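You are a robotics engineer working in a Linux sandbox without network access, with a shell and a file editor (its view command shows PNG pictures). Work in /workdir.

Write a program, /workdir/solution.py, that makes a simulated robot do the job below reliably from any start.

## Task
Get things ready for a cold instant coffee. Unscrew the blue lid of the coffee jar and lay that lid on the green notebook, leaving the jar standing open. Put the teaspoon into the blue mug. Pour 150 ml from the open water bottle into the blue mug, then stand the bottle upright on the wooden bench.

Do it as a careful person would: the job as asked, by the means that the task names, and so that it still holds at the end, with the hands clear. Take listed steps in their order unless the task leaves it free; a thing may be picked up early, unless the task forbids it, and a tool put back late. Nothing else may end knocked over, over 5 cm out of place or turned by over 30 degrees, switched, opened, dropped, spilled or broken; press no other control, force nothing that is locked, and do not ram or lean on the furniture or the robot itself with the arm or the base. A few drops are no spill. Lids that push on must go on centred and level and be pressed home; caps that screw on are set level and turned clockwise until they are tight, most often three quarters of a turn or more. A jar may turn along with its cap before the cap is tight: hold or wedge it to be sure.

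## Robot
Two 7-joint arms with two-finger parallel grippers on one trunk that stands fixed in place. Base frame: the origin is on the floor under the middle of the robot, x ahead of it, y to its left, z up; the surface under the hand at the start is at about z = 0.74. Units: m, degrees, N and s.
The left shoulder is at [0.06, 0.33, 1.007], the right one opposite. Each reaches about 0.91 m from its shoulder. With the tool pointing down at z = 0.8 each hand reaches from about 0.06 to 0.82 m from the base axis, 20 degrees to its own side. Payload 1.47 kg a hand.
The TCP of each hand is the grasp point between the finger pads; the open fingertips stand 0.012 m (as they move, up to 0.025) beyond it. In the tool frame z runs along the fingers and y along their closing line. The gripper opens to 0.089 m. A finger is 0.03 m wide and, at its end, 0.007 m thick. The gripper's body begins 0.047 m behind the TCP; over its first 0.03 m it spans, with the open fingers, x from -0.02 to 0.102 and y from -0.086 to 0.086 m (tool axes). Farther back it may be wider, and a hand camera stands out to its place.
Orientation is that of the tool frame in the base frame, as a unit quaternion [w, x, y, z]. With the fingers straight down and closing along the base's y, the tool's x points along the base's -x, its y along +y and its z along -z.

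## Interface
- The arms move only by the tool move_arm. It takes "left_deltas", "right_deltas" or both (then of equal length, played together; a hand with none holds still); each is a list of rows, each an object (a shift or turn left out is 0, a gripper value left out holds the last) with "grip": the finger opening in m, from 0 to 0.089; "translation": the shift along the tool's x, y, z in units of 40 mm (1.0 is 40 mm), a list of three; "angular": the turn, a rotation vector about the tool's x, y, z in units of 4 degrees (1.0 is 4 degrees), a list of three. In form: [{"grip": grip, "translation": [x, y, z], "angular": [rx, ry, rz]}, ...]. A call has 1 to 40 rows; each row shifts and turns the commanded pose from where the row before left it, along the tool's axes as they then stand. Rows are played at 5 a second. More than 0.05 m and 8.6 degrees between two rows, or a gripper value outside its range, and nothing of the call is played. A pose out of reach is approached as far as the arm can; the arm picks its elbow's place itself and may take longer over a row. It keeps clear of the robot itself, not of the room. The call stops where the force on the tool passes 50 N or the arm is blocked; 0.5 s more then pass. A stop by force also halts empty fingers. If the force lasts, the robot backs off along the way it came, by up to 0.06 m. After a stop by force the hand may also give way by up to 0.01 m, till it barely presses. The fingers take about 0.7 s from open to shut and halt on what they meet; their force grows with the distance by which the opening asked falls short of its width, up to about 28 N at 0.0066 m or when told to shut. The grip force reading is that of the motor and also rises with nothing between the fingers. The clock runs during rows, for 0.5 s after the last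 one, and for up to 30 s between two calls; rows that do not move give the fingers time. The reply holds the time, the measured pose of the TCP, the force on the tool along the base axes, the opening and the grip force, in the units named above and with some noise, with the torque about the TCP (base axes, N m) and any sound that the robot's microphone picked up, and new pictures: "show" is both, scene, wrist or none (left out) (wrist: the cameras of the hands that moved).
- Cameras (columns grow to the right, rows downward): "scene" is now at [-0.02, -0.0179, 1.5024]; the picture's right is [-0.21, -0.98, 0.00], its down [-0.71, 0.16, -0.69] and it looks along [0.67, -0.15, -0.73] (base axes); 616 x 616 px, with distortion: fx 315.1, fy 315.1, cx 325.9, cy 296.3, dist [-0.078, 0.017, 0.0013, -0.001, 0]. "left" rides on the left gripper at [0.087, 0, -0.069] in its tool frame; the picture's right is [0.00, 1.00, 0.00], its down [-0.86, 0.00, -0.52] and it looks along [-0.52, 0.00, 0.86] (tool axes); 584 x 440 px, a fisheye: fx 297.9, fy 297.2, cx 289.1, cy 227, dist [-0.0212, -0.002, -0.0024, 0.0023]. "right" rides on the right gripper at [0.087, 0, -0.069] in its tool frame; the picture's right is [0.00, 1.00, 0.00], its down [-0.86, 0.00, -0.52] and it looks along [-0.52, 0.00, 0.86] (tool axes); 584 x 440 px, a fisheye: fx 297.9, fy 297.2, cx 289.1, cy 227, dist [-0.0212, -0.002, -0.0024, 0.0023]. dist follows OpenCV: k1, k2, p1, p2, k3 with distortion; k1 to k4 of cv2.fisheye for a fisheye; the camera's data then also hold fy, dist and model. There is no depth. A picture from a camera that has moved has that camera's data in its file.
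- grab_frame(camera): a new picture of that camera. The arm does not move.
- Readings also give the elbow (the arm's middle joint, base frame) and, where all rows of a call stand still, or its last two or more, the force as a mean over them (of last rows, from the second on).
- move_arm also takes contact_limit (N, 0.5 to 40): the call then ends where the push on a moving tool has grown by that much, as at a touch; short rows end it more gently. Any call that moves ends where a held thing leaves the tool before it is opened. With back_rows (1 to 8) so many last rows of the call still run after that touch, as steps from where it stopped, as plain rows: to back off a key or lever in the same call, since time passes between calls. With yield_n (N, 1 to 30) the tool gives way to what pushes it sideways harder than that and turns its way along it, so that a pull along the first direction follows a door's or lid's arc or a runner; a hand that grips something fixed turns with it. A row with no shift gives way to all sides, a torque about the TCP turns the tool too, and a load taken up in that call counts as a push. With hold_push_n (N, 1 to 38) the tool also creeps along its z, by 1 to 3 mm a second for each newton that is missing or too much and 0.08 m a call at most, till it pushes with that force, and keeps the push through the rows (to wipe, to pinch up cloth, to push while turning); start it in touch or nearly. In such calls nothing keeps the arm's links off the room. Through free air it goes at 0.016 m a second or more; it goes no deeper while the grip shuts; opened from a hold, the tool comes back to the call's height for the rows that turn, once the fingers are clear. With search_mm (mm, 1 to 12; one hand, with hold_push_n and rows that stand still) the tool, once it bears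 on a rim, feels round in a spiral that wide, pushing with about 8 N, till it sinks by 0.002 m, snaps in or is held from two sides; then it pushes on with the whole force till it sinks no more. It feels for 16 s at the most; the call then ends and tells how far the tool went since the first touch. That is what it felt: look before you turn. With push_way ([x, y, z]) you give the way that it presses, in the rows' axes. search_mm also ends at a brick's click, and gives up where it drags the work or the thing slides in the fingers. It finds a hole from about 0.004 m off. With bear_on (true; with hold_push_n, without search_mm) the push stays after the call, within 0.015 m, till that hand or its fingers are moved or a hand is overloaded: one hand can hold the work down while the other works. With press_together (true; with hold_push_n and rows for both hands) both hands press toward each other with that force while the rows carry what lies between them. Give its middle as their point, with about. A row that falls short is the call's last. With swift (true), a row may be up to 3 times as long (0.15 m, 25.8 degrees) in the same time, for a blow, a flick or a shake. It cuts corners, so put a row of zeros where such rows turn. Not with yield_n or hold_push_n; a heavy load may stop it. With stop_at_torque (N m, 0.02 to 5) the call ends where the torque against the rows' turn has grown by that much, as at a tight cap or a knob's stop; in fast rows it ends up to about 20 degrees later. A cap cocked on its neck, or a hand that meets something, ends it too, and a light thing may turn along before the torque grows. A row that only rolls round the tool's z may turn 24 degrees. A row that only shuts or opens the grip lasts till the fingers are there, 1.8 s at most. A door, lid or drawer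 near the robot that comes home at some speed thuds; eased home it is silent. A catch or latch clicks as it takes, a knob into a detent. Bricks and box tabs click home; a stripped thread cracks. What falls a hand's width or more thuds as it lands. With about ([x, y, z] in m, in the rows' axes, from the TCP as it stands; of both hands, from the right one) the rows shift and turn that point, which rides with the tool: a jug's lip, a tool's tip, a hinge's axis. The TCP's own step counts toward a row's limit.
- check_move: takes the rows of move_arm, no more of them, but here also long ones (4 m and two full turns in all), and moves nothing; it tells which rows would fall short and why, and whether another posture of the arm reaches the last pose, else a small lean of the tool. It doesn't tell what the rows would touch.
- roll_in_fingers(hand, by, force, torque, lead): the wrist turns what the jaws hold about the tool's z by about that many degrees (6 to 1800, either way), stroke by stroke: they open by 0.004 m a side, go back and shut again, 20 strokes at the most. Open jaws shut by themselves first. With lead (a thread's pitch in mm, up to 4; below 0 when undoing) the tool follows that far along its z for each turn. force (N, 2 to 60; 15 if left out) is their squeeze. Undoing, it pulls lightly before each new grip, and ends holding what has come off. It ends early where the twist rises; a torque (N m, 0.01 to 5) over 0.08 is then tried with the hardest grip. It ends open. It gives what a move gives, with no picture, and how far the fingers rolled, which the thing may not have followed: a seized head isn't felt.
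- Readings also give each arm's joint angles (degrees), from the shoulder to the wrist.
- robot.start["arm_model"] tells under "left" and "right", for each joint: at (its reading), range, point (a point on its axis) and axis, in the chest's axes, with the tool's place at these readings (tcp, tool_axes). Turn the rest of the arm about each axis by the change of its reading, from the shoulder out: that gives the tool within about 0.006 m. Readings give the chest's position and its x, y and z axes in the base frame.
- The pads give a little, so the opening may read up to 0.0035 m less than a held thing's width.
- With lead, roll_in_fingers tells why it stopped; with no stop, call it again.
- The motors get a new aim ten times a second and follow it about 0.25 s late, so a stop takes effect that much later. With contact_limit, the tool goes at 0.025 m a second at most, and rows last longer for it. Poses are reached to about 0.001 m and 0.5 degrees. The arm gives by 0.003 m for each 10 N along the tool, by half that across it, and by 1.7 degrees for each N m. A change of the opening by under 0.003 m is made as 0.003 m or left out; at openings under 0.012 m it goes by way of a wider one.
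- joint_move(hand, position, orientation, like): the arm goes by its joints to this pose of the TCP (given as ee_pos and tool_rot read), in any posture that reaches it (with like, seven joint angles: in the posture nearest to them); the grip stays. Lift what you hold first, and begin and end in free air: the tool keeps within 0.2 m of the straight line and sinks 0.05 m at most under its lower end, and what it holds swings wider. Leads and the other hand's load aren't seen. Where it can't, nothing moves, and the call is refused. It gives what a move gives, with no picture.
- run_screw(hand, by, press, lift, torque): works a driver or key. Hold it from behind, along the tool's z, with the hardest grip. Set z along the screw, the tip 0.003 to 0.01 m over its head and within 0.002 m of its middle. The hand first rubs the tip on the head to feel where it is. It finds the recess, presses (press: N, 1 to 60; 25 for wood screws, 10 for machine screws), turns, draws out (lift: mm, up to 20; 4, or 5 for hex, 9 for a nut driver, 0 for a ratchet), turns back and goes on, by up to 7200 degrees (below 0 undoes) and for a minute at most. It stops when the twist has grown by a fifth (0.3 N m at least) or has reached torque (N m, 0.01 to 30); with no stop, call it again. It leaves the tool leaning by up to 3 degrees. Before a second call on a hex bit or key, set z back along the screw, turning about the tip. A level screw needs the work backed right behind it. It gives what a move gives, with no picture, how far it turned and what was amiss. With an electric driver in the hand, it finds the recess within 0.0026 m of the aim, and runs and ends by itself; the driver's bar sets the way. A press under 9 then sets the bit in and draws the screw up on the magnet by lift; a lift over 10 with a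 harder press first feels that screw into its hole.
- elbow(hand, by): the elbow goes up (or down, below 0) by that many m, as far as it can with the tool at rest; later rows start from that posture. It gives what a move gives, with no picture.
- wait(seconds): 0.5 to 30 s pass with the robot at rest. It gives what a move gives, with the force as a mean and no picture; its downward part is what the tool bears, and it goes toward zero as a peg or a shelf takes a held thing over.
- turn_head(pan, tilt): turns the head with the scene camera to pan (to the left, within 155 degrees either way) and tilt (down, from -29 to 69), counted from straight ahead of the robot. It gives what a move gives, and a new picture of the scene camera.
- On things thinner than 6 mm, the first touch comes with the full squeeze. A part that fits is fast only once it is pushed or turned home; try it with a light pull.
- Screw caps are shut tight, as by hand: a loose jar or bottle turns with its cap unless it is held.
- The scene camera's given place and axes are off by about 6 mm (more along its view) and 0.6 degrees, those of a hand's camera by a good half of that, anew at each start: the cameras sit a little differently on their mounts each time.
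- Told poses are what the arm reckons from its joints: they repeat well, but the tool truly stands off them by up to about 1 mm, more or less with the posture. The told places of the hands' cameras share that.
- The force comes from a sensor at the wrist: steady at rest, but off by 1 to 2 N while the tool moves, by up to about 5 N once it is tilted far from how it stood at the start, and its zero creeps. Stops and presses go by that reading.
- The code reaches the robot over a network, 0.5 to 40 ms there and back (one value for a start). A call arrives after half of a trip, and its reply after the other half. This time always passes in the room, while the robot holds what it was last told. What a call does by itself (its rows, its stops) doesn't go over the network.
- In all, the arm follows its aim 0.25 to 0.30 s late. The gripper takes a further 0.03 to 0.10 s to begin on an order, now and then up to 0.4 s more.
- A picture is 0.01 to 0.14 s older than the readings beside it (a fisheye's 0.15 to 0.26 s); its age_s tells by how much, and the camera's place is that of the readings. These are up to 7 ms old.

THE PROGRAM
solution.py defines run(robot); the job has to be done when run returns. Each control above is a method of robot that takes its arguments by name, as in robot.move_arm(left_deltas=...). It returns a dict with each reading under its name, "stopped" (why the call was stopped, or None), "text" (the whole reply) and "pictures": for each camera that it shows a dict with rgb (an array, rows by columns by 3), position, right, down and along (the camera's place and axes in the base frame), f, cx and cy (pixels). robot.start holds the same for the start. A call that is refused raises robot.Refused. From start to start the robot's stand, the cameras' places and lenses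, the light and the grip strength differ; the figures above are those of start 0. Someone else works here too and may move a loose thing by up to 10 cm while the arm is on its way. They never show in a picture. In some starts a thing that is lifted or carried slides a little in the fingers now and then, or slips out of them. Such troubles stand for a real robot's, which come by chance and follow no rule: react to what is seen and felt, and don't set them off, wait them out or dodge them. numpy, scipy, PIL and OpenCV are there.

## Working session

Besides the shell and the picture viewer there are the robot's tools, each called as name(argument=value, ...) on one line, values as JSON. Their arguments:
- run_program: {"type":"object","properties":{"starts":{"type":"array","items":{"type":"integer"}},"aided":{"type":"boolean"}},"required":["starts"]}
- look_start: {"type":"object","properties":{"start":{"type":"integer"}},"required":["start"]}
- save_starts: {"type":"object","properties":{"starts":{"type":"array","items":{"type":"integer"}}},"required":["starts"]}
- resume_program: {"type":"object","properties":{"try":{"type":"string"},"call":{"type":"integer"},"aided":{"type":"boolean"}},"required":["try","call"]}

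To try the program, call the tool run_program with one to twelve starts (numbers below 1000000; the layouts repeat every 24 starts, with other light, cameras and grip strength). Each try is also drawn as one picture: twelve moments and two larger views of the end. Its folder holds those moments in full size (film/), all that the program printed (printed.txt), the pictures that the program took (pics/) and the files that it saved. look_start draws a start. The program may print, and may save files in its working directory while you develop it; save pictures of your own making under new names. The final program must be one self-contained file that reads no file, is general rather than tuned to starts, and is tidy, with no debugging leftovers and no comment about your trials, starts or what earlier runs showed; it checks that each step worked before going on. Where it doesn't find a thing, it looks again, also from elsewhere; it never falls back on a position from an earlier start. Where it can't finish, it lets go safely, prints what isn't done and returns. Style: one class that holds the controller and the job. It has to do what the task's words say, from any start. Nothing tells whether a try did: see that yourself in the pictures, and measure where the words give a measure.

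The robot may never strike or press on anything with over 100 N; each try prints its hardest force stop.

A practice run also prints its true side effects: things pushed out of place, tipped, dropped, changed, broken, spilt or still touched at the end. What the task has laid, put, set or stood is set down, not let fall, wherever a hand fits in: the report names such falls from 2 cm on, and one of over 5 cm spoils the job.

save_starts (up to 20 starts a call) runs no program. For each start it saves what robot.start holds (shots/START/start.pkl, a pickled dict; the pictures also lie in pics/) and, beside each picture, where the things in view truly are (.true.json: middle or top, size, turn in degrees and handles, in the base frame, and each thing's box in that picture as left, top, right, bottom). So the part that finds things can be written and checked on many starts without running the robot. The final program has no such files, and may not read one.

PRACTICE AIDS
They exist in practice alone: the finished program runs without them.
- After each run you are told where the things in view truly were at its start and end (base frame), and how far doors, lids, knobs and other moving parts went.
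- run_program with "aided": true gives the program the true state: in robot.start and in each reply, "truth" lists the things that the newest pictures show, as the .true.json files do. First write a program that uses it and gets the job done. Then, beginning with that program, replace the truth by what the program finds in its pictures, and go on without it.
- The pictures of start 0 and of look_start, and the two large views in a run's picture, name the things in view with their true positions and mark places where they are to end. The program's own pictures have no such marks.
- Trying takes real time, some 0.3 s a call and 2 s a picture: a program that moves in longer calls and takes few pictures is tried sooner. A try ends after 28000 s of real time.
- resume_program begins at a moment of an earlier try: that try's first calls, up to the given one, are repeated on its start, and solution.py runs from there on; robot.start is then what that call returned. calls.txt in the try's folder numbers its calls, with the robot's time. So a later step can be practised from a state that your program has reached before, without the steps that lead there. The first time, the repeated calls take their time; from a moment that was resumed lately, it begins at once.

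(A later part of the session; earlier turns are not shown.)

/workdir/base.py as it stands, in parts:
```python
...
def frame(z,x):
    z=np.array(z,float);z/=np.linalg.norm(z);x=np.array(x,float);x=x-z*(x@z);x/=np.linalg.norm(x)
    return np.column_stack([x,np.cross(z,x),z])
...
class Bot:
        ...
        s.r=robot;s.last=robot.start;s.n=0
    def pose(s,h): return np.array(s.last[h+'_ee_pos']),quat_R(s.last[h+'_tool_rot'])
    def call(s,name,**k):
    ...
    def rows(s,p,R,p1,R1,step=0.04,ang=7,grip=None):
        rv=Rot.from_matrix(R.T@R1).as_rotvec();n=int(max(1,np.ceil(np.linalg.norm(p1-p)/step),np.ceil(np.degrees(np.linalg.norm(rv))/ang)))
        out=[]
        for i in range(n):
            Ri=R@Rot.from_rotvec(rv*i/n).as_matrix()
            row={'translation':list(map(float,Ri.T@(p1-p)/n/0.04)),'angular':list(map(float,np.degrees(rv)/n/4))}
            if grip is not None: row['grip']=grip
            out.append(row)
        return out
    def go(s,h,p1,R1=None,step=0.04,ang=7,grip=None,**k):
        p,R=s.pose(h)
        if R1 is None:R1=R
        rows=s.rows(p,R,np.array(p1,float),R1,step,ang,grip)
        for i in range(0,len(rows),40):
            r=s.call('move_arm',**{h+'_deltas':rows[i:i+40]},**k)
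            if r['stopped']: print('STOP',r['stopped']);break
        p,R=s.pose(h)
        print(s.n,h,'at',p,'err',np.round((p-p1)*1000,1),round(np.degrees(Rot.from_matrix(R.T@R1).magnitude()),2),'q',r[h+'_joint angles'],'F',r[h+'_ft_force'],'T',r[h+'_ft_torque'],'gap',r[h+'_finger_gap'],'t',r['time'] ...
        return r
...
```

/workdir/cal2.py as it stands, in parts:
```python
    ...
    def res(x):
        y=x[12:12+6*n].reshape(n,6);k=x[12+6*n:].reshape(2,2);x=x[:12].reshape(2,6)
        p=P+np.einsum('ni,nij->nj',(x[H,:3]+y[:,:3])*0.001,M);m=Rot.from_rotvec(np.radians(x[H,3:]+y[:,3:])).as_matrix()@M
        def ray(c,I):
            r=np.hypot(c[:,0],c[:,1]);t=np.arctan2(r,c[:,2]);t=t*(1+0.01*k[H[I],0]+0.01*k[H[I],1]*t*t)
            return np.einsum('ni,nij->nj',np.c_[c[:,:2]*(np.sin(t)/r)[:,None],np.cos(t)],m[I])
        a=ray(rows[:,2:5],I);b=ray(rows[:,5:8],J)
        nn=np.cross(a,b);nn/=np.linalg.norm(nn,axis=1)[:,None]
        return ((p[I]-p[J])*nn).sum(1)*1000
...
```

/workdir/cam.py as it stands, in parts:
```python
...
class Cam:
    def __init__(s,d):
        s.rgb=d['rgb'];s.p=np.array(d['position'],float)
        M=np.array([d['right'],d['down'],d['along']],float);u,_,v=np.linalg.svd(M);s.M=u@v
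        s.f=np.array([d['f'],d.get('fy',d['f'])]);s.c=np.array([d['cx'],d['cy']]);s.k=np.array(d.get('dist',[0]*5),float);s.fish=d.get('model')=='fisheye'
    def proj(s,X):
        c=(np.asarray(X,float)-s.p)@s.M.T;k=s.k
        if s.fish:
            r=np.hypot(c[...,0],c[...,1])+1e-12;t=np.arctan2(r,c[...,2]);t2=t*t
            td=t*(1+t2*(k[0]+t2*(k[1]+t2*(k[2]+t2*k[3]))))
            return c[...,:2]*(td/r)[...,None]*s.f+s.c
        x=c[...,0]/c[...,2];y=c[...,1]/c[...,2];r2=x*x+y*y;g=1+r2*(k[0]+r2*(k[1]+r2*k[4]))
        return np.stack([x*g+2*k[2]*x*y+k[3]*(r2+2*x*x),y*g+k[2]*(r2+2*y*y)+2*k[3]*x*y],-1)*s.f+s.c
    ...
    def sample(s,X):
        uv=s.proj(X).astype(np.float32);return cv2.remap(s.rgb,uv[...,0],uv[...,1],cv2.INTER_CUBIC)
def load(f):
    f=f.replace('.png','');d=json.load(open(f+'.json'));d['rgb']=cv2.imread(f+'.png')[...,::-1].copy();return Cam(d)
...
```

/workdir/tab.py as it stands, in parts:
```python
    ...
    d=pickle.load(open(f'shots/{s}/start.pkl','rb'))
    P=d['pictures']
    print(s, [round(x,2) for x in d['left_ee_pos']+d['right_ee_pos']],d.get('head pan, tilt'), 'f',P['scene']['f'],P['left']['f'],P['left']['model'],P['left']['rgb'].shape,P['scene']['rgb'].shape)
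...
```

```bash
cd /workdir && cat > col.py <<'E'
from cam import *
import glob,json,os
np.set_printoptions(precision=2,suppress=True,linewidth=200)
S=sorted(int(d) for d in os.listdir('shots'))
ims=[]
for s in S:
    T={t['name']:t for t in json.load(open(f'shots/{s}/pics/000_left.true.json'))['things']}
    T.update({t['name']:t for t in json.load(open(f'shots/{s}/pics/000_right.true.json'))['things']})
    j=np.array(T['coffee jar']['centre']);y0=j[1]+0.03
    o=[]
    for h in('left','right'):
        c=load(f'shots/{s}/pics/000_{h}.png')
        def m(p,r=0.008):
            X=np.array(p)+np.stack(np.broadcast_arrays(np.linspace(-r,r,5)[:,None],np.linspace(-r,r,5)[None],0.),-1)
            return np.median(c.sample(X).reshape(-1,3),0).astype(int)
        o+=[m([j[0],j[1],0.906]),m([0.53,y0-0.2,0.753]),m([0.3,y0+0.08,0.74])]
        g=c.rgb[150:250,200:380].astype(np.float32).mean(2)
        o.append(np.round(np.median(np.abs(g-cv2.blur(g,(3,3))))*1.5,1))
    if s<14 or s>100: print(s,round(y0,3),*o)
E
python3 col.py
```

```text
0 0.0 [17 31 40] [55 82 20] [194 135  53] 1.5 [15 27 35] [56 79 18] [188 129  48] 1.4
1 0.1 [28 53 74] [39 59 14] [174 123  50] 1.2 [32 59 86] [45 67 19] [183 130  57] 1.7
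2 0.05 [26 48 66] [20 30  5] [157 106  43] 1.7 [47 77 98] [32 43  9] [214 152  60] 0.8
3 0.0 [15 27 38] [46 69 16] [168 111  44] 1.7 [12 18 24] [44 65 16] [165 108  42] 2.0
4 0.1 [31 52 68] [37 55 12] [170 112  44] 2.4 [27 45 58] [31 50  9] [25 43 56] 1.0
5 0.05 [34 60 80] [25 37  6] [180 124  48] 1.8 [ 48  83 107] [34 45 10] [235 177  74] 0.8
6 0.0 [10 19 26] [41 66 15] [154 105  43] 2.1 [21 36 44] [63 90 24] [204 141  56] 1.3
7 0.1 [25 45 61] [30 47 10] [148  99  39] 1.6 [44 70 91] [56 77 19] [208 144  58] 1.6
8 0.05 [32 56 76] [27 39  7] [187 127  50] 1.1 [42 72 92] [31 40  7] [215 153  60] 1.2
9 0.0 [13 21 24] [46 67 15] [165 110  42] 3.0 [24 35 40] [ 69 101  27] [225 166  68] 1.6
10 0.1 [27 50 68] [36 56 12] [160 109  42] 1.4 [41 72 97] [56 83 22] [210 155  64] 1.0
11 0.05 [27 46 61] [20 27  4] [161 102  38] 1.6 [43 70 93] [34 46 10] [202 144  58] 1.3
12 0.0 [ 8 11 15] [44 64 15] [167 112  43] 1.7 [16 25 33] [59 86 23] [200 140  56] 1.6
13 0.1 [24 61 93] [30 64 18] [151 137  65] 2.4 [0 0 0] [52 73 18] [52 76 96] 2.2
101 0.05 [29 55 77] [21 30  5] [170 117  48] 1.7 [45 71 91] [39 53 11] [202 149  61] 1.2
102 0.0 [11 23 30] [44 68 16] [170 118  46] 2.0 [15 25 34] [55 84 23] [194 142  59] 0.8
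103 0.1 [30 57 78] [40 62 15] [188 132  54] 1.7 [ 47  80 103] [60 89 24] [207 158  63] 0.9
104 0.05 [24 45 60] [19 31  5] [143  96  37] 1.8 [ 48  80 106] [41 56 13] [235 170  72] 1.8
105 0.0 [12 20 27] [49 73 19] [191 132  52] 2.8 [21 33 41] [66 93 25] [210 145  57] 1.1
106 0.1 [31 57 78] [42 65 15] [171 122  47] 2.7 [ 59  99 132] [ 72 107  31] [239 195  91] 1.2
107 0.05 [25 45 62] [15 21  3] [156 103  40] 1.7 [ 41  74 102] [30 39 10] [224 164  70] 2.2
1000 0.05 [30 52 70] [16 24  4] [168 113  46] 1.7 [48 72 87] [36 45  8] [210 141  51] 0.9
1001 0.1 [39 68 89] [56 81 20] [208 143  56] 1.8 [ 55  91 120] [ 75 106  30] [229 176  78] 1.4
1002 0.05 [29 55 77] [19 28  5] [173 120  48] 1.6 [34 60 81] [29 42  9] [176 130  52] 1.6
1003 0.05 [26 47 65] [24 38  6] [157 107  42] 1.7 [ 51  83 110] [41 56 13] [234 165  68] 1.8
50001 0.0 [15 18 23] [54 79 20] [201 141  59] 2.1 [17 27 34] [62 90 24] [122  90  44] 1.8
50002 0.1 [32 56 74] [40 60 14] [183 123  48] 2.8 [42 68 89] [49 71 18] [198 143  58] 0.9
50003 0.05 [30 52 70] [27 39  7] [167 111  43] 2.0 [ 48  81 107] [43 54 13] [241 174  72] 0.9
50004 0.0 [ 9 15 18] [48 73 18] [171 118  48] 1.7 [17 20 23] [68 91 23] [217 141  54] 1.0
777777 0.0 [16 31 42] [54 81 20] [190 135  53] 2.6 [29 45 55] [ 85 124  36] [247 189  80] 1.4
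777778 0.1 [36 66 89] [50 72 19] [216 148  61] 1.6 [ 53  80 101] [61 81 20] [245 165  65] 1.2
999998 0.05 [34 62 86] [23 38  7] [191 139  57] 1.4 [ 51  84 108] [49 68 16] [221 163  69] 1.5
999999 0.1 [30 50 66] [41 58 13] [166 107  42] 3.0 [36 59 78] [47 68 17] [178 120  47] 2.1
```

```bash
cd /workdir && cat > vv.py <<'E'
from cam import *
import sys
rows=[]
for s,y0 in((0,0),(2,0.05),(13,0.1)):
    r=[]
    for f,p,w in(('005_left',(0.34,y0-0.03,0.85),70),('005_left',(0.54,y0-0.05,0.85),70),('005_right',(0.54,y0-0.05,0.85),70),('005_right',(0.35,y0-0.2,0.8),55),('001_right',(0.35,y0-0.2,0.8),55),('002_left',(0.33,y0+0.15,0.745),70)):
        c=load(f'runs/010_start{s}/pics/{f}.png');u,v=c.proj(p)
        im=cv2.getRectSubPix(c.rgb,(2*w,2*w),(float(u),float(v)))
        r.append(cv2.resize((255*(im/255.)**0.6).astype(np.uint8),(300,300),interpolation=cv2.INTER_CUBIC))
    rows.append(np.hstack(r))
cv2.imwrite('v/a.png',np.vstack(rows)[...,::-1])
E
python3 vv.py
```

```text
(no output)
```

View /workdir/v/a.png

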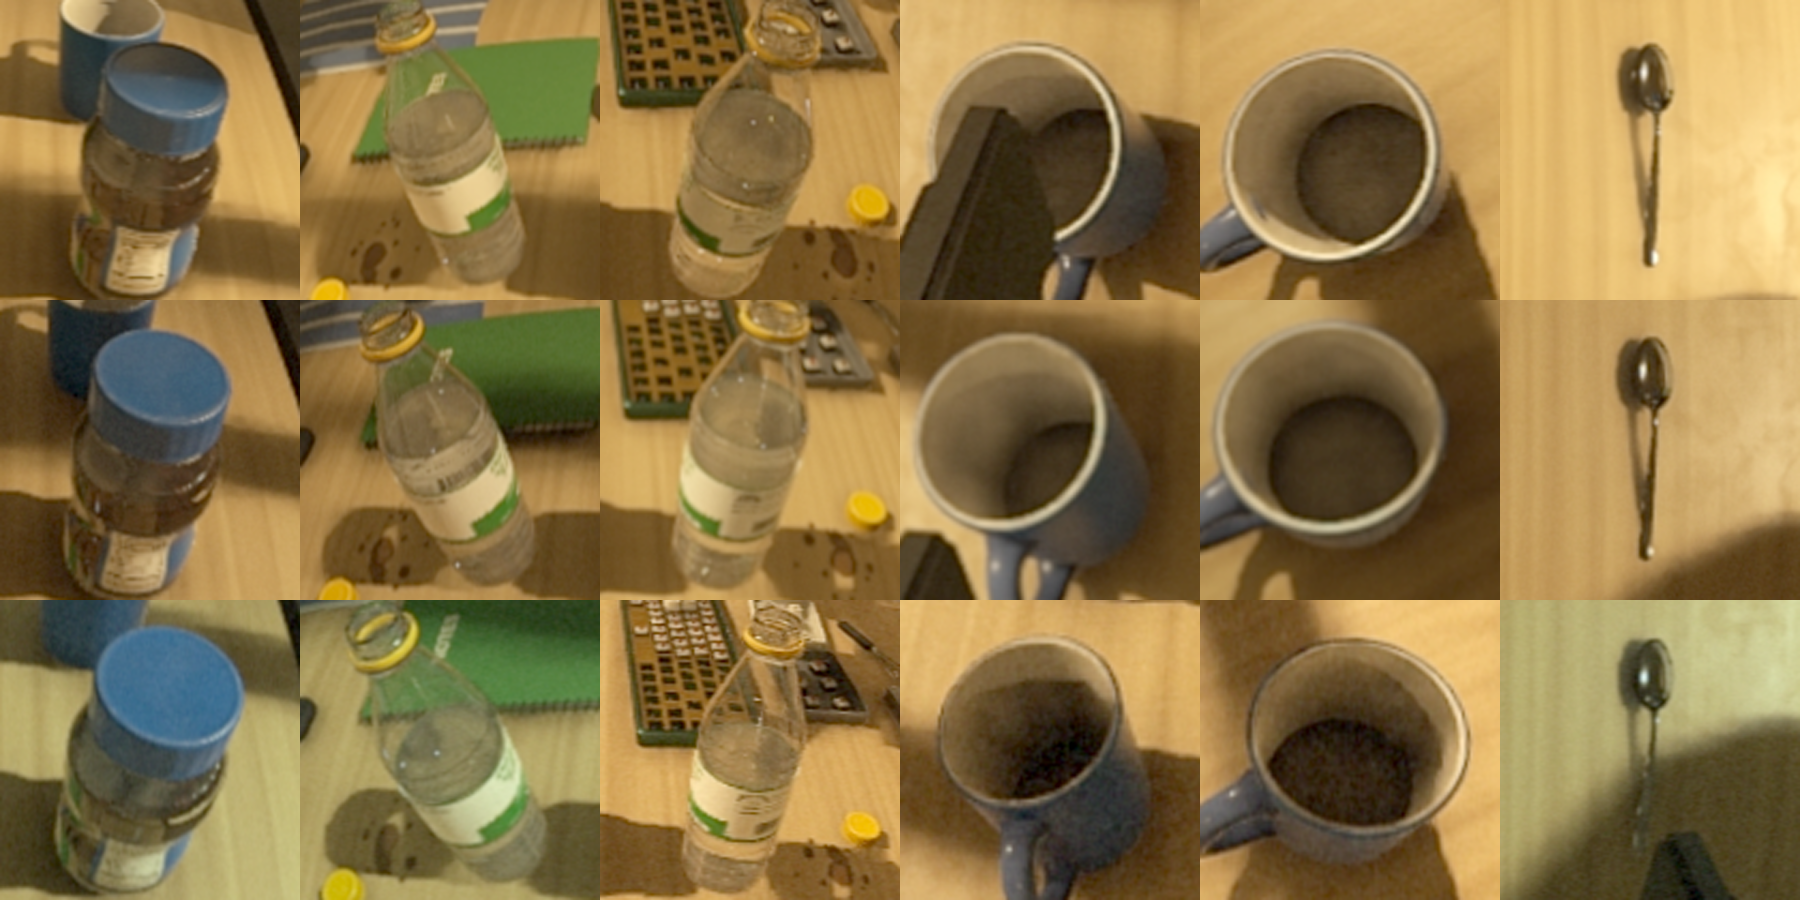

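```bash
cd /workdir && cat > vv.py <<'E'
from cam import *
import sys,glob
def gain(cs):
    X=np.stack(np.broadcast_arrays(np.arange(.23,.7,.01)[:,None],np.arange(-.35,.45,.01)[None],0.74),-1)
    px=[]
    for c in cs:
        uv=c.proj(X);ok=(uv[...,0]>40)&(uv[...,0]<540)&(uv[...,1]>5)&(uv[...,1]<280)
        px.append(c.sample(X)[ok])
    px=np.vstack(px).astype(float);px=px[(px[:,1]>np.median(px[:,1]))&(px.max(1)<250)]
    return np.array([180,124,52])/np.median(px,0)
rows=[]
for s,h,f in((0,'left','005'),(13,'left','005'),(13,'right','005'),(2,'right','004')):
    g=gain([load(f) for f in glob.glob(f'runs/010_start{s}/pics/*{h}.png')]);print(g)
    c=load(f'runs/010_start{s}/pics/{f}_{h}.png')
    L=np.log(cv2.GaussianBlur((c.rgb*g).astype(np.float32),(0,0),0.8)+3)
    a=L[...,2]-L[...,0];b=L[...,1]-L[...,0]
    def cm(x,lo,hi):return cv2.applyColorMap(np.clip((x-lo)/(hi-lo)*255,0,255).astype(np.uint8),cv2.COLORMAP_TURBO)
    rows.append(np.hstack([(255*np.clip(c.rgb*g/255,0,1)**0.6).astype(np.uint8)[...,::-1],cm(a,-2,0.5),cm(b,-0.6,0.4)])[:380])
cv2.imwrite('v/a.png',np.vstack(rows))
E
python3 vv.py
```

```text
[1.         0.992      1.06122449]
[1.3740458  1.0877193  0.98113208]
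[0.95238095 0.96875    1.01960784]
[1.03448276 1.01639344 1.06122449]
```

View /workdir/v/a.png

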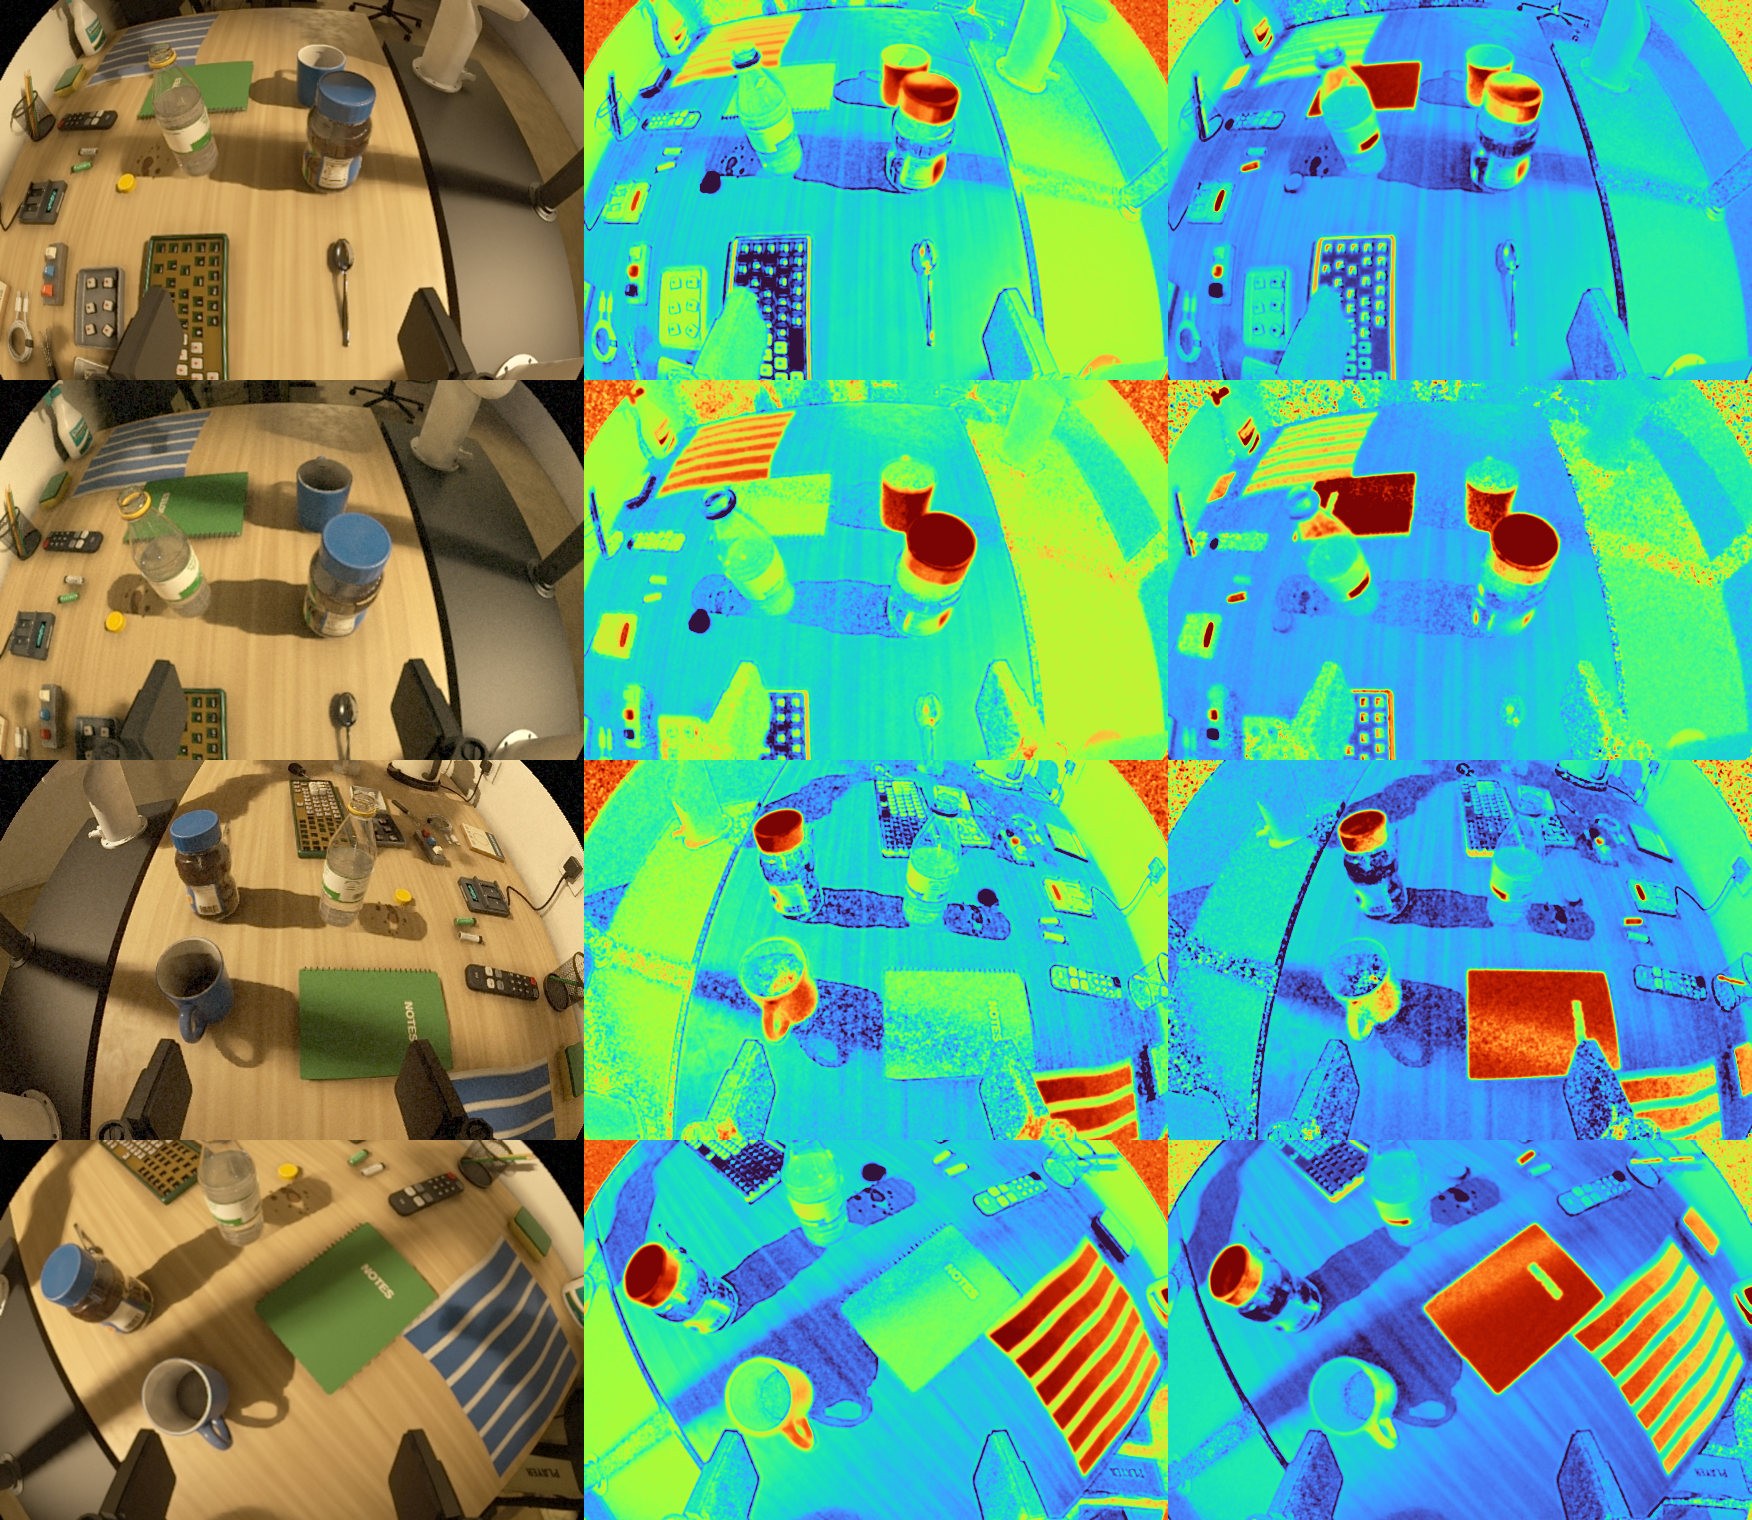

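```bash
mkdir -p /workdir/src && cd /workdir && cat > src/a_head.py <<'E'
"""Cold instant coffee: open the jar, put the spoon into the mug and pour 150 ml of water."""
import itertools
from types import SimpleNamespace

import cv2
import numpy as np
from scipy.optimize import least_squares
from scipy.spatial import cKDTree
from scipy.spatial.transform import Rotation

HANDS = ("left", "right")
BENCH = 0.74
OPEN = 0.089
UP = np.array([0.0, 0.0, 1.0])
WOOD = np.array([180.0, 124.0, 52.0])
TINT, GREEN, LIGHT = range(3)  # picture layers: log blue/red, log green/red, log brightness


# ---------------------------------------------------------------- geometry

def turn(axis, degrees):
    return Rotation.from_euler(axis, degrees, degrees=True).as_matrix()


def aim(azimuth, pitch):
    """Tool axes with the fingers toward azimuth, pitched down, the camera on top."""
    return turn("z", azimuth) @ turn("y", pitch) @ np.array([[0, 0, 1], [0, -1, 0], [1, 0, 0]])


def heading(azimuth):
    return turn("z", azimuth)[:, 0]


def at(place, z):
    return np.array([place[0], place[1], z])


def shifted(pose, by):
    return pose[0] + by, pose[1]


def ramp(value, low, high):
    return np.clip((value - low) / (high - low), 0, 1)


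def grid(xs, ys):
    return np.stack(np.meshgrid(xs, ys, indexing="ij"), -1)


def lifted(xy, z):
    return np.concatenate([xy, np.broadcast_to(z, xy.shape[:-1])[..., None]], -1)


def between(poses, step, angle):
    """The poses of a path of straight legs, at most step and angle apart, without its first."""
    for (p0, r0), (p1, r1) in zip(poses, poses[1:]):
        swing = Rotation.from_matrix(r0.T @ r1).as_rotvec()
        count = int(max(np.linalg.norm(p1 - p0) / step, np.degrees(np.linalg.norm(swing)) / angle)) + 1
        for part in np.arange(1, count + 1) / count:
            yield p0 + part * (p1 - p0), r0 @ Rotation.from_rotvec(part * swing).as_matrix()


def rows_along(poses, step, angle):
    path = [poses[0], *between(poses, step, angle)]
    return [{"translation": (r0.T @ (p1 - p0) / 0.04).tolist(),
             "angular": (Rotation.from_matrix(r0.T @ r1).as_rotvec(degrees=True) / 4).tolist()}
            for (p0, r0), (p1, r1) in zip(path, path[1:])]


def box(*spans):
    """Points on the faces of a box."""
    ticks = [np.linspace(low, high, int(abs(high - low) / 0.016) + 2) for low, high in spans]
    points = np.array(list(itertools.product(*ticks)))
    return points[np.isclose(points[:, :, None], np.array(spans)).any((1, 2))]


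def fingertip(gap):
    """How far the fingertips stand beyond the TCP."""
    return 0.024 - 0.012 * (gap / OPEN) ** 2


def hand_parts(gap):
    """Convex parts of a hand, as points in its tool frame."""
    tip, half = fingertip(gap), gap / 2
    jaw = [box((-0.015, 0.015), (half, half + 0.009), (tip - 0.045, tip)),
           box((-0.018, 0.018), (half, half + 0.018), (tip - 0.06, tip - 0.04)),
           box((-0.02, 0.02), (half, max(half + 0.042, 0.06)), (-0.1, tip - 0.06))]
    return jaw + [part * [1, -1, 1] for part in jaw] + [
        box((-0.038, 0.038), (-0.06, 0.06), (-0.15, -0.075)),
        box((0.04, 0.102), (-0.018, 0.018), (-0.11, -0.06)),
        box((-0.043, 0.043), (-0.043, 0.043), (-0.3, -0.15))]


# ---------------------------------------------------------------- pictures

def project(view, points):
    """Pixels of base-frame points in a fisheye picture."""
    local = (points - view.place) @ view.axes.T
    across = np.hypot(local[..., 0], local[..., 1]) + 1e-9
    angle = np.arctan2(across, local[..., 2])
    bent = angle * np.polyval([*view.lens[::-1], 1], np.minimum(angle, 1.5) ** 2)
    return (local[..., :2] * (bent / across)[..., None] * view.focal + view.centre).astype(np.float32)


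def sample(view, points, image=None):
    """Layers of a picture at a 2-D array of points; NaN where they are not seen."""
    return cv2.remap(view.layers if image is None else image, project(view, points), None,
                     cv2.INTER_LINEAR, borderValue=(np.nan,) * 3)


def landmarks(view):
    """Features of the bench top: their places, descriptors and rays in the camera's axes."""
    corner = np.array([0.2, -0.5])
    points = lifted(corner + 0.001 * grid(np.arange(650), np.arange(1050)), BENCH + 0.005)
    light = sample(view, points)[..., LIGHT]
    rays = points - view.place
    usable = np.isfinite(light) & (-rays[..., 2] > 0.55 * np.linalg.norm(rays, axis=-1))
    usable = cv2.erode(usable.astype(np.uint8), np.ones((15, 15)))
    image = np.clip(np.exp(0.6 * np.nan_to_num(light)) * 9, 0, 255).astype(np.uint8)
    keys, marks = cv2.SIFT_create(contrastThreshold=0.015).detectAndCompute(image, usable)
    small = [i for i, key in enumerate(keys) if key.size < 14]
    places = lifted(corner + 0.001 * np.array([keys[i].pt[::-1] for i in small]), BENCH + 0.005)
    rays = (places - view.place) @ view.axes.T
    return places, marks[small], rays / np.linalg.norm(rays, axis=1, keepdims=True)


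def mount_errors(views):
    """Shift and turn of each hand's camera on its mount that make the rays of matched features meet."""
    found = [landmarks(view) for view in views]
    pairs = []
    for i, j in itertools.combinations(range(len(views)), 2):
        near = np.linalg.norm(found[i][0][:, None] - found[j][0], axis=-1) < 0.025
        for match in cv2.BFMatcher().knnMatch(found[i][1], found[j][1], 2, near.astype(np.uint8)):
            if len(match) == 2 and match[0].distance < min(0.7 * match[1].distance, 200):
                pairs.append((i, j, found[i][2][match[0].queryIdx], found[j][2][match[0].trainIdx]))
    first, second, first_rays, second_rays = map(np.array, zip(*pairs))
    owner = [HANDS.index(view.hand) for view in views]
    told_places = np.array([view.place for view in views])
    told_axes = np.array([view.axes for view in views])
    spread = np.array([0.003] * 3 + [0.006] * 3)

    def misses(x):
        x = x.reshape(-1, 6) * spread
        error = x[owner] + 0.2 * x[2:]
        places = told_places + np.einsum("ni,nij->nj", error[:, :3], told_axes)
        axes = Rotation.from_rotvec(error[:, 3:]).as_matrix() @ told_axes
        normal = np.cross(np.einsum("ni,nij->nj", first_rays, axes[first]),
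                          np.einsum("ni,nij->nj", second_rays, axes[second]))
        return 1000 * ((places[first] - places[second]) * normal).sum(1) / np.linalg.norm(normal, axis=1)

    x = np.zeros(6 * (2 + len(views)))
    for scale in (4, 2, 1, 0.6, 0.6):
        weight = 0.7 / np.hypot(1, misses(x) / scale)
        x = least_squares(lambda y: np.concatenate([weight * misses(y), y]), x, max_nfev=3).x
    return dict(zip(HANDS, x[:12].reshape(2, 6) * spread))


def white_balance(views):
    """Gains that give the lit bench its known colour in one camera's pictures."""
    points = lifted(grid(np.arange(0.23, 0.7, 0.01), np.arange(-0.35, 0.45, 0.01)), BENCH)
    pixels = np.concatenate([sample(view, points, view.rgb).reshape(-1, 3) for view in views])
    pixels = pixels[pixels.max(1) < 250]
    return WOOD / np.median(pixels[pixels[:, 1] > np.median(pixels[:, 1])], 0)
E
cat > src/m_core.py <<'E'

class ColdCoffee:
    def __init__(self, robot):
        self.robot = robot
        self.state = robot.start
        self.mount = {hand: np.zeros(6) for hand in HANDS}
        self.gains = {hand: np.ones(3) for hand in HANDS}
        self.load = {hand: np.empty((0, 3)) for hand in HANDS}

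    # ------------------------------------------------------------ readings

    def pose(self, hand, state=None):
        state = state or self.state
        w, x, y, z = state[hand + "_tool_rot"]
        return np.array(state[hand + "_ee_pos"], float), Rotation.from_quat([x, y, z, w]).as_matrix()

    def gap(self, hand):
        return self.state[hand + "_finger_gap"]

    def view(self, hand, state):
        """A hand camera's picture with its corrected pose; what the hands hide is blanked out."""
        picture = state["pictures"][hand]
        axes = Rotation.from_matrix([picture[name] for name in ("right", "down", "along")]).as_matrix()
        view = SimpleNamespace(
            hand=hand, lens=picture["dist"][:4],
            place=picture["position"] + self.mount[hand][:3] @ axes,
            axes=Rotation.from_rotvec(self.mount[hand][3:]).as_matrix() @ axes,
            focal=np.array([picture["f"], picture["fy"]]), centre=np.array([picture["cx"], picture["cy"]]),
            rgb=(picture["rgb"] * self.gains[hand]).astype(np.float32))
        height, width = view.rgb.shape[:2]
        hidden = np.ones((height, width), np.uint8)
        cv2.circle(hidden, (width // 2, height // 2), int(1.03 * picture["f"]), 0, -1)
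        for owner in HANDS:
            place, tool = self.pose(owner, state)
            parts = hand_parts(state[owner + "_finger_gap"])
            for part in parts[:7] if owner == hand else parts:
                points = part @ tool.T + place
                points = points[(points - view.place) @ view.axes[2] > 0.005]
                if len(points):
                    cv2.fillConvexPoly(hidden, cv2.convexHull(project(view, points).astype(np.int32)), 1)
        view.rgb[cv2.dilate(hidden, np.ones((7, 7))) > 0] = np.nan
        red, green, blue = cv2.split(np.log(cv2.GaussianBlur(view.rgb, (5, 5), 0.8) + 3))
        view.layers = cv2.merge([blue - red, green - red, (red + 2 * green + blue) / 4])
        return view
E
cat > off.py <<'E'
# offline helpers: rebuild states from saved pictures
import json,glob,pickle,cv2,numpy as np,importlib.util,sys,types,os
from scipy.spatial.transform import Rotation
np.set_printoptions(precision=4,suppress=True,linewidth=180)
def module(parts=None):
    m=types.ModuleType('s');src=''.join(open(f).read() for f in sorted(glob.glob('/workdir/src/*.py')))
    exec(compile(src,'src','exec'),m.__dict__);return m
CT=np.array([[0,1,0],[-0.8557,0,-0.5175],[-0.5175,0,0.8557]])
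def pic(f):
    f=f.replace('.png','');d=json.load(open(f+'.json'));d['rgb']=cv2.imread(f+'.png')[...,::-1].copy();return d
def state(files,gap=0.0888):
    st={'pictures':{}}
    for h,y in(('left',2),('right',-2)):
        st[h+'_ee_pos']=[0,y,3];st[h+'_tool_rot']=[1,0,0,0];st[h+'_finger_gap']=gap
    for f in files:
        h='left' if 'left' in os.path.basename(f) else 'right';d=pic(f);st['pictures'][h]=d
        M=np.array([d['right'],d['down'],d['along']]);R=Rotation.from_matrix(M.T@CT)
        st[h+'_ee_pos']=np.array(d['position'])-R.apply([0.087,0,-0.069]);x,y,z,w=R.as_quat();st[h+'_tool_rot']=[w,x,y,z]
    return st
def show(v,g=0.6):return (255*np.clip(np.nan_to_num(v.rgb,nan=0)/255,0,1)**g).astype(np.uint8)[...,::-1].copy()
E
cat > t2.py <<'E'
from off import *
import time
S=module()
ims=[]
for s in (0,13):
    sts=[state(glob.glob(f'runs/010_start{s}/pics/{n}_*t.png')) for n in('000','001','002','004','005')]
    c=S.ColdCoffee(types.SimpleNamespace(start=sts[0]))
    t=time.time()
    V=[c.view(h,st) for st in sts for h in S.HANDS];print(time.time()-t)
    c.gains={h:S.white_balance([v for v in V if v.hand==h]) for h in S.HANDS}
    c.mount=S.mount_errors(V);print(c.gains,c.mount,time.time()-t)
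    V=[c.view(h,st) for st in sts for h in S.HANDS]
    ims.append(np.hstack([np.where(np.isnan(v.rgb),st['pictures'][v.hand]['rgb']*0.6+[0,0,90],st['pictures'][v.hand]['rgb'])[...,::-1] for v,st in((V[0],sts[0]),(V[6],sts[3]),(V[9],sts[4]))]))
cv2.imwrite('v/a.png',np.vstack(ims))
E
python3 t2.py
```

```text
0.0985870361328125
{'left': array([1.0096, 0.9981, 1.0604]), 'right': array([1.0747, 1.1025, 1.2229])} {'left': array([-0.0018, -0.0014,  0.0059, -0.001 , -0.0062,  0.0048]), 'right': array([ 0.0018, -0.0036, -0.005 , -0.0005,  0.0009, -0.0052])} 3.2032225131988525
0.06027483940124512
{'left': array([1.3921, 1.1014, 0.9965]), 'right': array([0.9792, 1.    , 1.0566])} {'left': array([-0.0001,  0.0004,  0.0003, -0.0023, -0.0023, -0.0044]), 'right': array([-0.0022,  0.0007, -0.0012, -0.0056, -0.009 ,  0.0051])} 2.955457925796509[ WARN:0@6.849] global loadsave.cpp:1063 imwrite_ Unsupported depth image for selected encoder is fallbacked to CV_8U.
```

View /workdir/v/a.png

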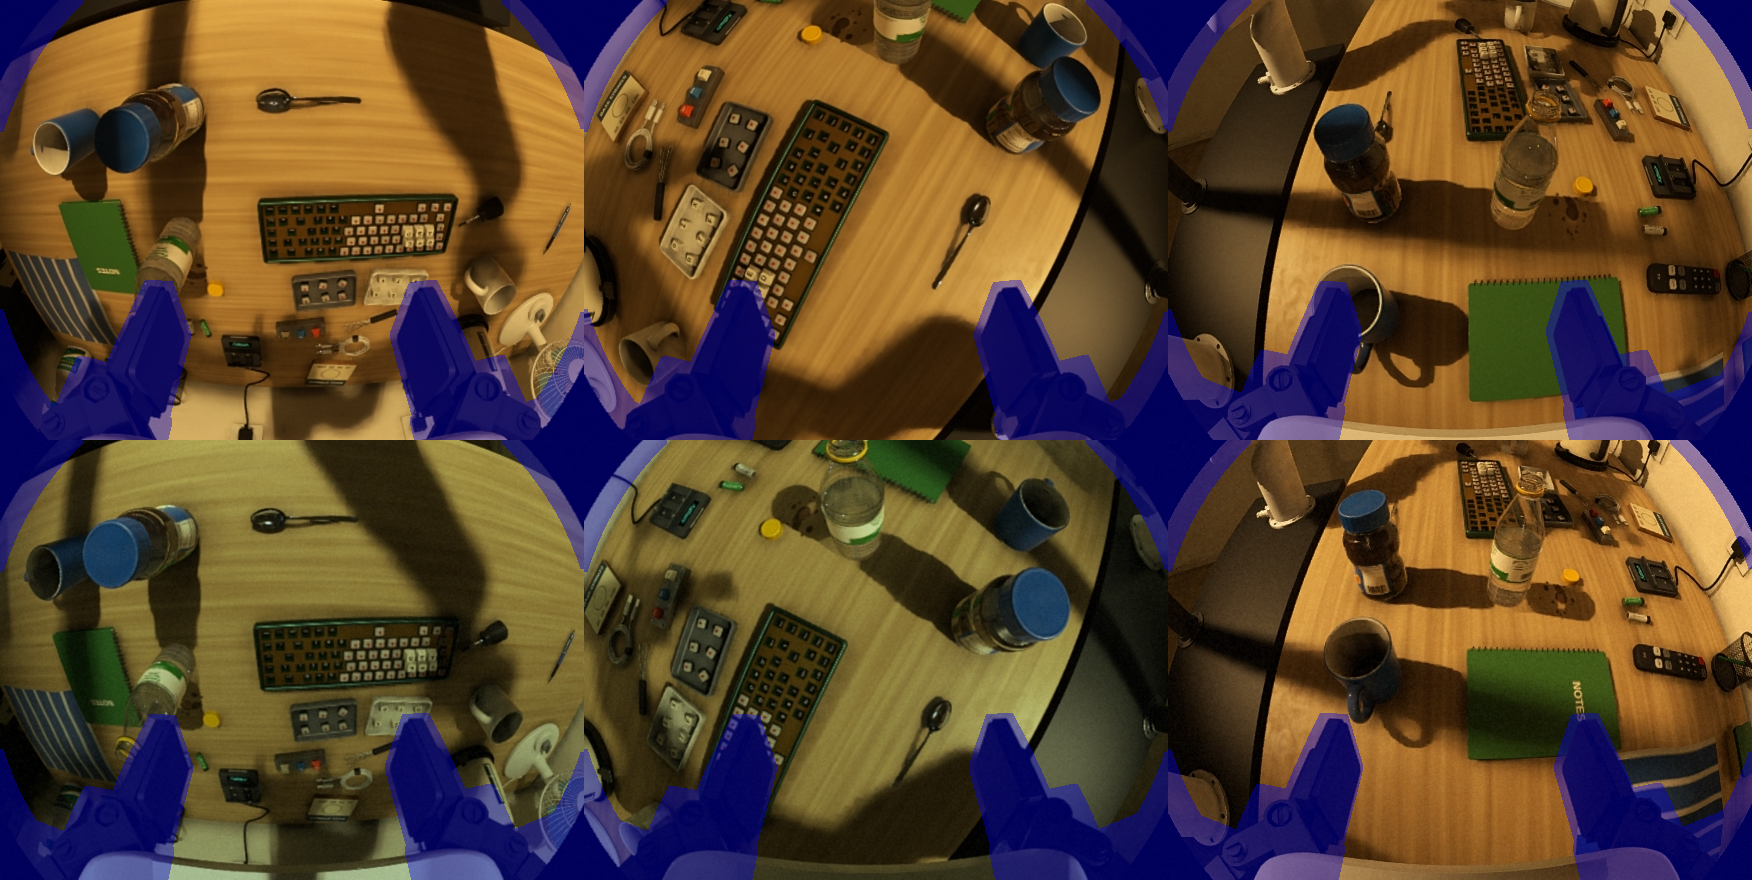

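```bash
cd /workdir && df -h . | tail -1 && sed -i 's/box((-0.038, 0.038), (-0.06, 0.06), (-0.15, -0.075))/box((-0.038, 0.038), (-0.06, 0.06), (-0.15, -0.068))/' src/a_head.py && cat >> src/m_core.py <<'E'

    # ------------------------------------------------------------ plain moves

    def play(self, rows, **options):
        """Plays lists of rows, one for each hand named; tells why the arm stopped, if it did."""
        count = max(map(len, rows.values()))
        for first in range(0, count, 40):
            deltas = {hand + "_deltas": (own + [{}] * (count - len(own)))[first:first + 40]
                      for hand, own in rows.items()}
            self.state = self.robot.move_arm(**deltas, **options)
            if self.state["stopped"]:
                return self.state["stopped"]
        return None

    def move(self, hand, *poses, step=0.03, angle=6, **options):
        return self.play({hand: rows_along([self.pose(hand), *poses], step, angle)}, **options)

    def grip(self, hand, gap):
        self.play({hand: [{"grip": gap}]})
        return self.gap(hand)

    def snapshot(self, *hands):
        self.play({hand: [{}, {}] for hand in hands}, show="wrist")
        return self.state

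    def look(self, *hands):
        state = self.snapshot(*hands)
        return [self.view(hand, state) for hand in hands]

    def calibrate(self):
        """Looks over the bench with both hands and works out each camera's mount error and colour cast."""
        shots = [self.state]
        for y, z, azimuth, pitch in ((0.2, 1.03, 150, 75), (0.22, 1.02, 55, 58), (0.23, 1.01, 90, 35)):
            self.play({hand: rows_along([self.pose(hand), (np.array([0.43, side * y, z]),
                                                           aim(-side * azimuth, pitch))], 0.03, 6)
                       for hand, side in zip(HANDS, (1, -1))})
            shots.append(self.snapshot(*HANDS))
        views = [self.view(hand, shot) for shot in shots for hand in HANDS]
        self.gains = {hand: white_balance([view for view in views if view.hand == hand]) for hand in HANDS}
        self.mount = mount_errors(views)
        return [self.view(hand, shot) for shot in shots for hand in HANDS]
E
cat > devtail.py <<'E'


# ---- development recorder
import pickle as _pk
np.set_printoptions(precision=4,suppress=True,linewidth=170)
class _Rec:
    def __init__(s,r): s.r=r;s.start=r.start;s.Refused=r.Refused;s.log=[];s.n=0;s.keep('start',{},r.start)
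    def keep(s,name,k,st):
        d={a:b for a,b in st.items() if a not in('pictures','arm_model')}
        d['pictures']={h:{a:b for a,b in p.items() if a!='rgb'} for h,p in st.get('pictures',{}).items()}
        d['call']=name;d['n']=s.n;d['opts']={a:(b if 'deltas' not in a else len(b)) for a,b in k.items()};s.log.append(d)
    def __getattr__(s,name):
        def f(**k):
            st=getattr(s.r,name)(**k);s.n+=1;s.keep(name,k,st);return st
        return f
    def save(s,**extra): _pk.dump((s.log,extra),open('log.pkl','wb'))
def run(robot):
    r=_Rec(robot);c=Dev(r)
    try: c.go()
    finally: r.save(mount=c.mount,gains=c.gains,extra=getattr(c,'extra',None))
E
cat > mk.sh <<'E'
#!/bin/bash
cat src/*.py "$1" devtail.py > solution.py
E
cat >> off.py <<'E'
def replay(run,S):
    """returns controller with the run's calibration and the list of states that have pictures"""
    log,ex=pickle.load(open(f'{run}/log.pkl','rb'))
    files={h:sorted(glob.glob(f'{run}/pics/*_{h}.png')) for h in('left','right')};k={'left':0,'right':0};out=[]
    for st in log:
        for h in('left','right'):
            if h in st['pictures']:
                while np.abs(np.array(json.load(open(files[h][k[h]][:-3]+'json'))['position'])-st['pictures'][h]['position']).max()>2e-4:k[h]+=1
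                st['pictures'][h]['rgb']=cv2.imread(files[h][k[h]])[...,::-1].copy();st['pictures'][h]['file']=files[h][k[h]];k[h]+=1
        if st['pictures']:out.append(st)
    c=S.ColdCoffee(types.SimpleNamespace(start=log[0]));c.mount=ex['mount'];c.gains=ex['gains'];c.log=log;c.extra=ex.get('extra')
    return c,out
E
cat > x1.py <<'E'

class Dev(ColdCoffee):
    def go(s):
        s.calibrate();print(s.mount)
        y0={0:0,1:0.1,2:0.05}[0]
        def v(h,p,az,pitch):
            r=s.move(h,(np.array(p,float),aim(az,pitch)));s.look(h);print(h,p,r,s.pose(h)[0]-p)
        v('right',(0.54,y0-0.2,0.9),90,5)
        v('right',(0.54,y0-0.17,0.85),90,0)
        v('right',(0.54,y0-0.17,0.80),90,0)
        v('right',(0.50,y0-0.3,0.80),130,0)
        v('right',(0.44,y0-0.31,0.80),130,0)
        v('right',(0.42,y0-0.3,0.90),130,10)
        v('right',(0.38,y0-0.24,0.90),130,35)
        v('right',(0.37,y0-0.22,0.90),130,55)
        v('right',(0.43,y0-0.23,1.01),90,35)
        v('left',(0.34,y0+0.10,0.82),-90,0)
        v('left',(0.34,y0+0.24,0.86),-90,45)
        v('left',(0.33,y0+0.21,0.81),-90,50)
        v('left',(0.42,y0+0.21,0.82),-130,30)
        v('left',(0.28,y0+0.21,0.80),-60,25)
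E
./mk.sh x1.py
```

```text
/dev/vda        252G  1.8G   80G   3% /
```

run_program(starts=[0])

```text
start 0: the program ran to its end; ended at 51 s after 34 calls; force stops 0; side effects: notebook was pushed out of place; picture: runs/011_start0/film.png
truly, at the start (base frame, m): coffee jar middle [0.34, -0.03, 0.821], turned -90.0 degrees; teaspoon middle [0.33, 0.15, 0.747], turned -90.0 degrees; mug middle [0.35, -0.218, 0.787], turned -90.0 degrees; water bottle middle [0.54, -0.05, 0.846], turned -90.0 degrees; work bench top [0.735, 0.17, 0.74], turned -90.0 degrees; lid middle [0.34, -0.03, 0.893], turned -90.0 degrees; half-built keyboard middle [0.525, 0.24, 0.75], turned -87.0 degrees; letter keycap middle [0.521, 0.311, 0.768], turned -90.0 degrees; letter keycap middle [0.52, 0.33, 0.768], turned -90.0 degrees; letter keycap middle [0.54, 0.317, 0.768], turned -90.0 degrees; letter keycap middle [0.519, 0.349, 0.768], turned -90.0 degrees; letter keycap middle [0.539, 0.336, 0.768], turned -90.0 degrees; letter keycap middle [0.538, 0.355, 0.768], turned -90.0 degrees; red key switch middle [0.642, 0.185, 0.749], turned -96.0 degrees; red key switch middle [0.648, 0.153, 0.749], turned -85.0 degrees; notebook middle [0.58, -0.23, 0.747], turned -90.0 degrees
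truly, at the end (base frame, m): coffee jar middle [0.34, -0.03, 0.821], turned -90.0 degrees; teaspoon middle [0.33, 0.15, 0.747], turned -90.0 degrees; mug middle [0.35, -0.218, 0.787], turned -90.0 degrees; water bottle middle [0.54, -0.05, 0.846], turned -90.0 degrees; work bench top [0.735, 0.17, 0.74], turned -90.0 degrees; switch stem middle [0.486, 0.259, 0.761], slid to -0.0 (shut 0.0, open 0.003); alt key socket middle [0.49, 0.19, 0.747], slid to -0.0 (shut 0.0, open 0.0); fn key socket middle [0.491, 0.172, 0.747], slid to -0.0 (shut 0.0, open 0.0); ctrl key socket middle [0.492, 0.153, 0.747], slid to -0.0 (shut 0.0, open 0.0); switch stem middle [0.507, 0.225, 0.761], slid to -0.0 (shut 0.0, open 0.003); switch stem middle [0.506, 0.244, 0.761], slid to -0.0 (shut 0.0, open 0.003); comma key socket middle [0.508, 0.206, 0.747], slid to -0.0 (shut 0.0, open 0.0); switch stem middle [0.505, 0.263, 0.761], slid to -0.0 (shut 0.0, open 0.003); dot key socket middle [0.509, 0.187, 0.747], slid to -0.0 (shut 0.0, open 0.0); switch stem middle [0.504, 0.282, 0.761], slid to -0.0 (shut 0.0, open 0.003); slash key socket middle [0.51, 0.168, 0.747], slid to -0.0 (shut 0.0, open 0.0)
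truly, parts that move: alt key socket slides from 0 (shut) to 0 (open) mm: -0 at the start, -0 to -0 on the way, -0 at the end; fn key socket slides from 0 (shut) to 0 (open) mm: -0 at the start, -0 to -0 on the way, -0 at the end; ctrl key socket slides from 0 (shut) to 0 (open) mm: -0 at the start, -0 to -0 on the way, -0 at the end; comma key socket slides from 0 (shut) to 0 (open) mm: -0 at the start, -0 to -0 on the way, -0 at the end; dot key socket slides from 0 (shut) to 0 (open) mm: -0 at the start, -0 to -0 on the way, -0 at the end; slash key socket slides from 0 (shut) to 0 (open) mm: -0 at the start, -0 to -0 on the way, -0 at the end; left key socket slides from 0 (shut) to 0 (open) mm: -0 at the start, -0 to -0 on the way, -0 at the end; letter l key socket slides from 0 (shut) to 0 (open) mm: -0 at the start, -0 to -0 on the way, -0 at the end
{'left': array([-0.0014, -0.0017,  0.0054,  0.0002, -0.0055,  0.004 ]), 'right': array([ 0.0011, -0.0029, -0.0045, -0.0023, -0.0004, -0.0046])}
right (0.54, -0.2, 0.9) None [-0.0005  0.     -0.0003]
right (0.54, -0.17, 0.85) None [-0.0001 -0.0001 -0.0002]
right (0.54, -0.17, 0.8) None [0.0005 0.0023 0.006 ]
right (0.5, -0.3, 0.8) None [0.0008 0.0042 0.0045]
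right (0.44, -0.31, 0.8) None [ 0.0081 -0.0031  0.0042]
right (0.42, -0.3, 0.9) None [-0.0013 -0.0078 -0.013 ]
right (0.38, -0.24, 0.9) None [ 0.0006 -0.0005  0.0004]
right (0.37, -0.22, 0.9) None [-0.0005  0.0001  0.0001]
right (0.43, -0.23, 1.01) None [ 0.0007 -0.0007 -0.0003]
left (0.34, 0.1, 0.82) None [ 0.0002 -0.0004 -0.0005]
left (0.34, 0.24, 0.86) None [ 0.0006 -0.0001  0.0006]
left (0.33, 0.21, 0.81) None [-0.0005  0.0004  0.0002]
left (0.42, 0.21, 0.82) None [0.0006 0.0001 0.0003]
left (0.28, 0.21, 0.8) None [0.0187 0.0002 0.0027]
```

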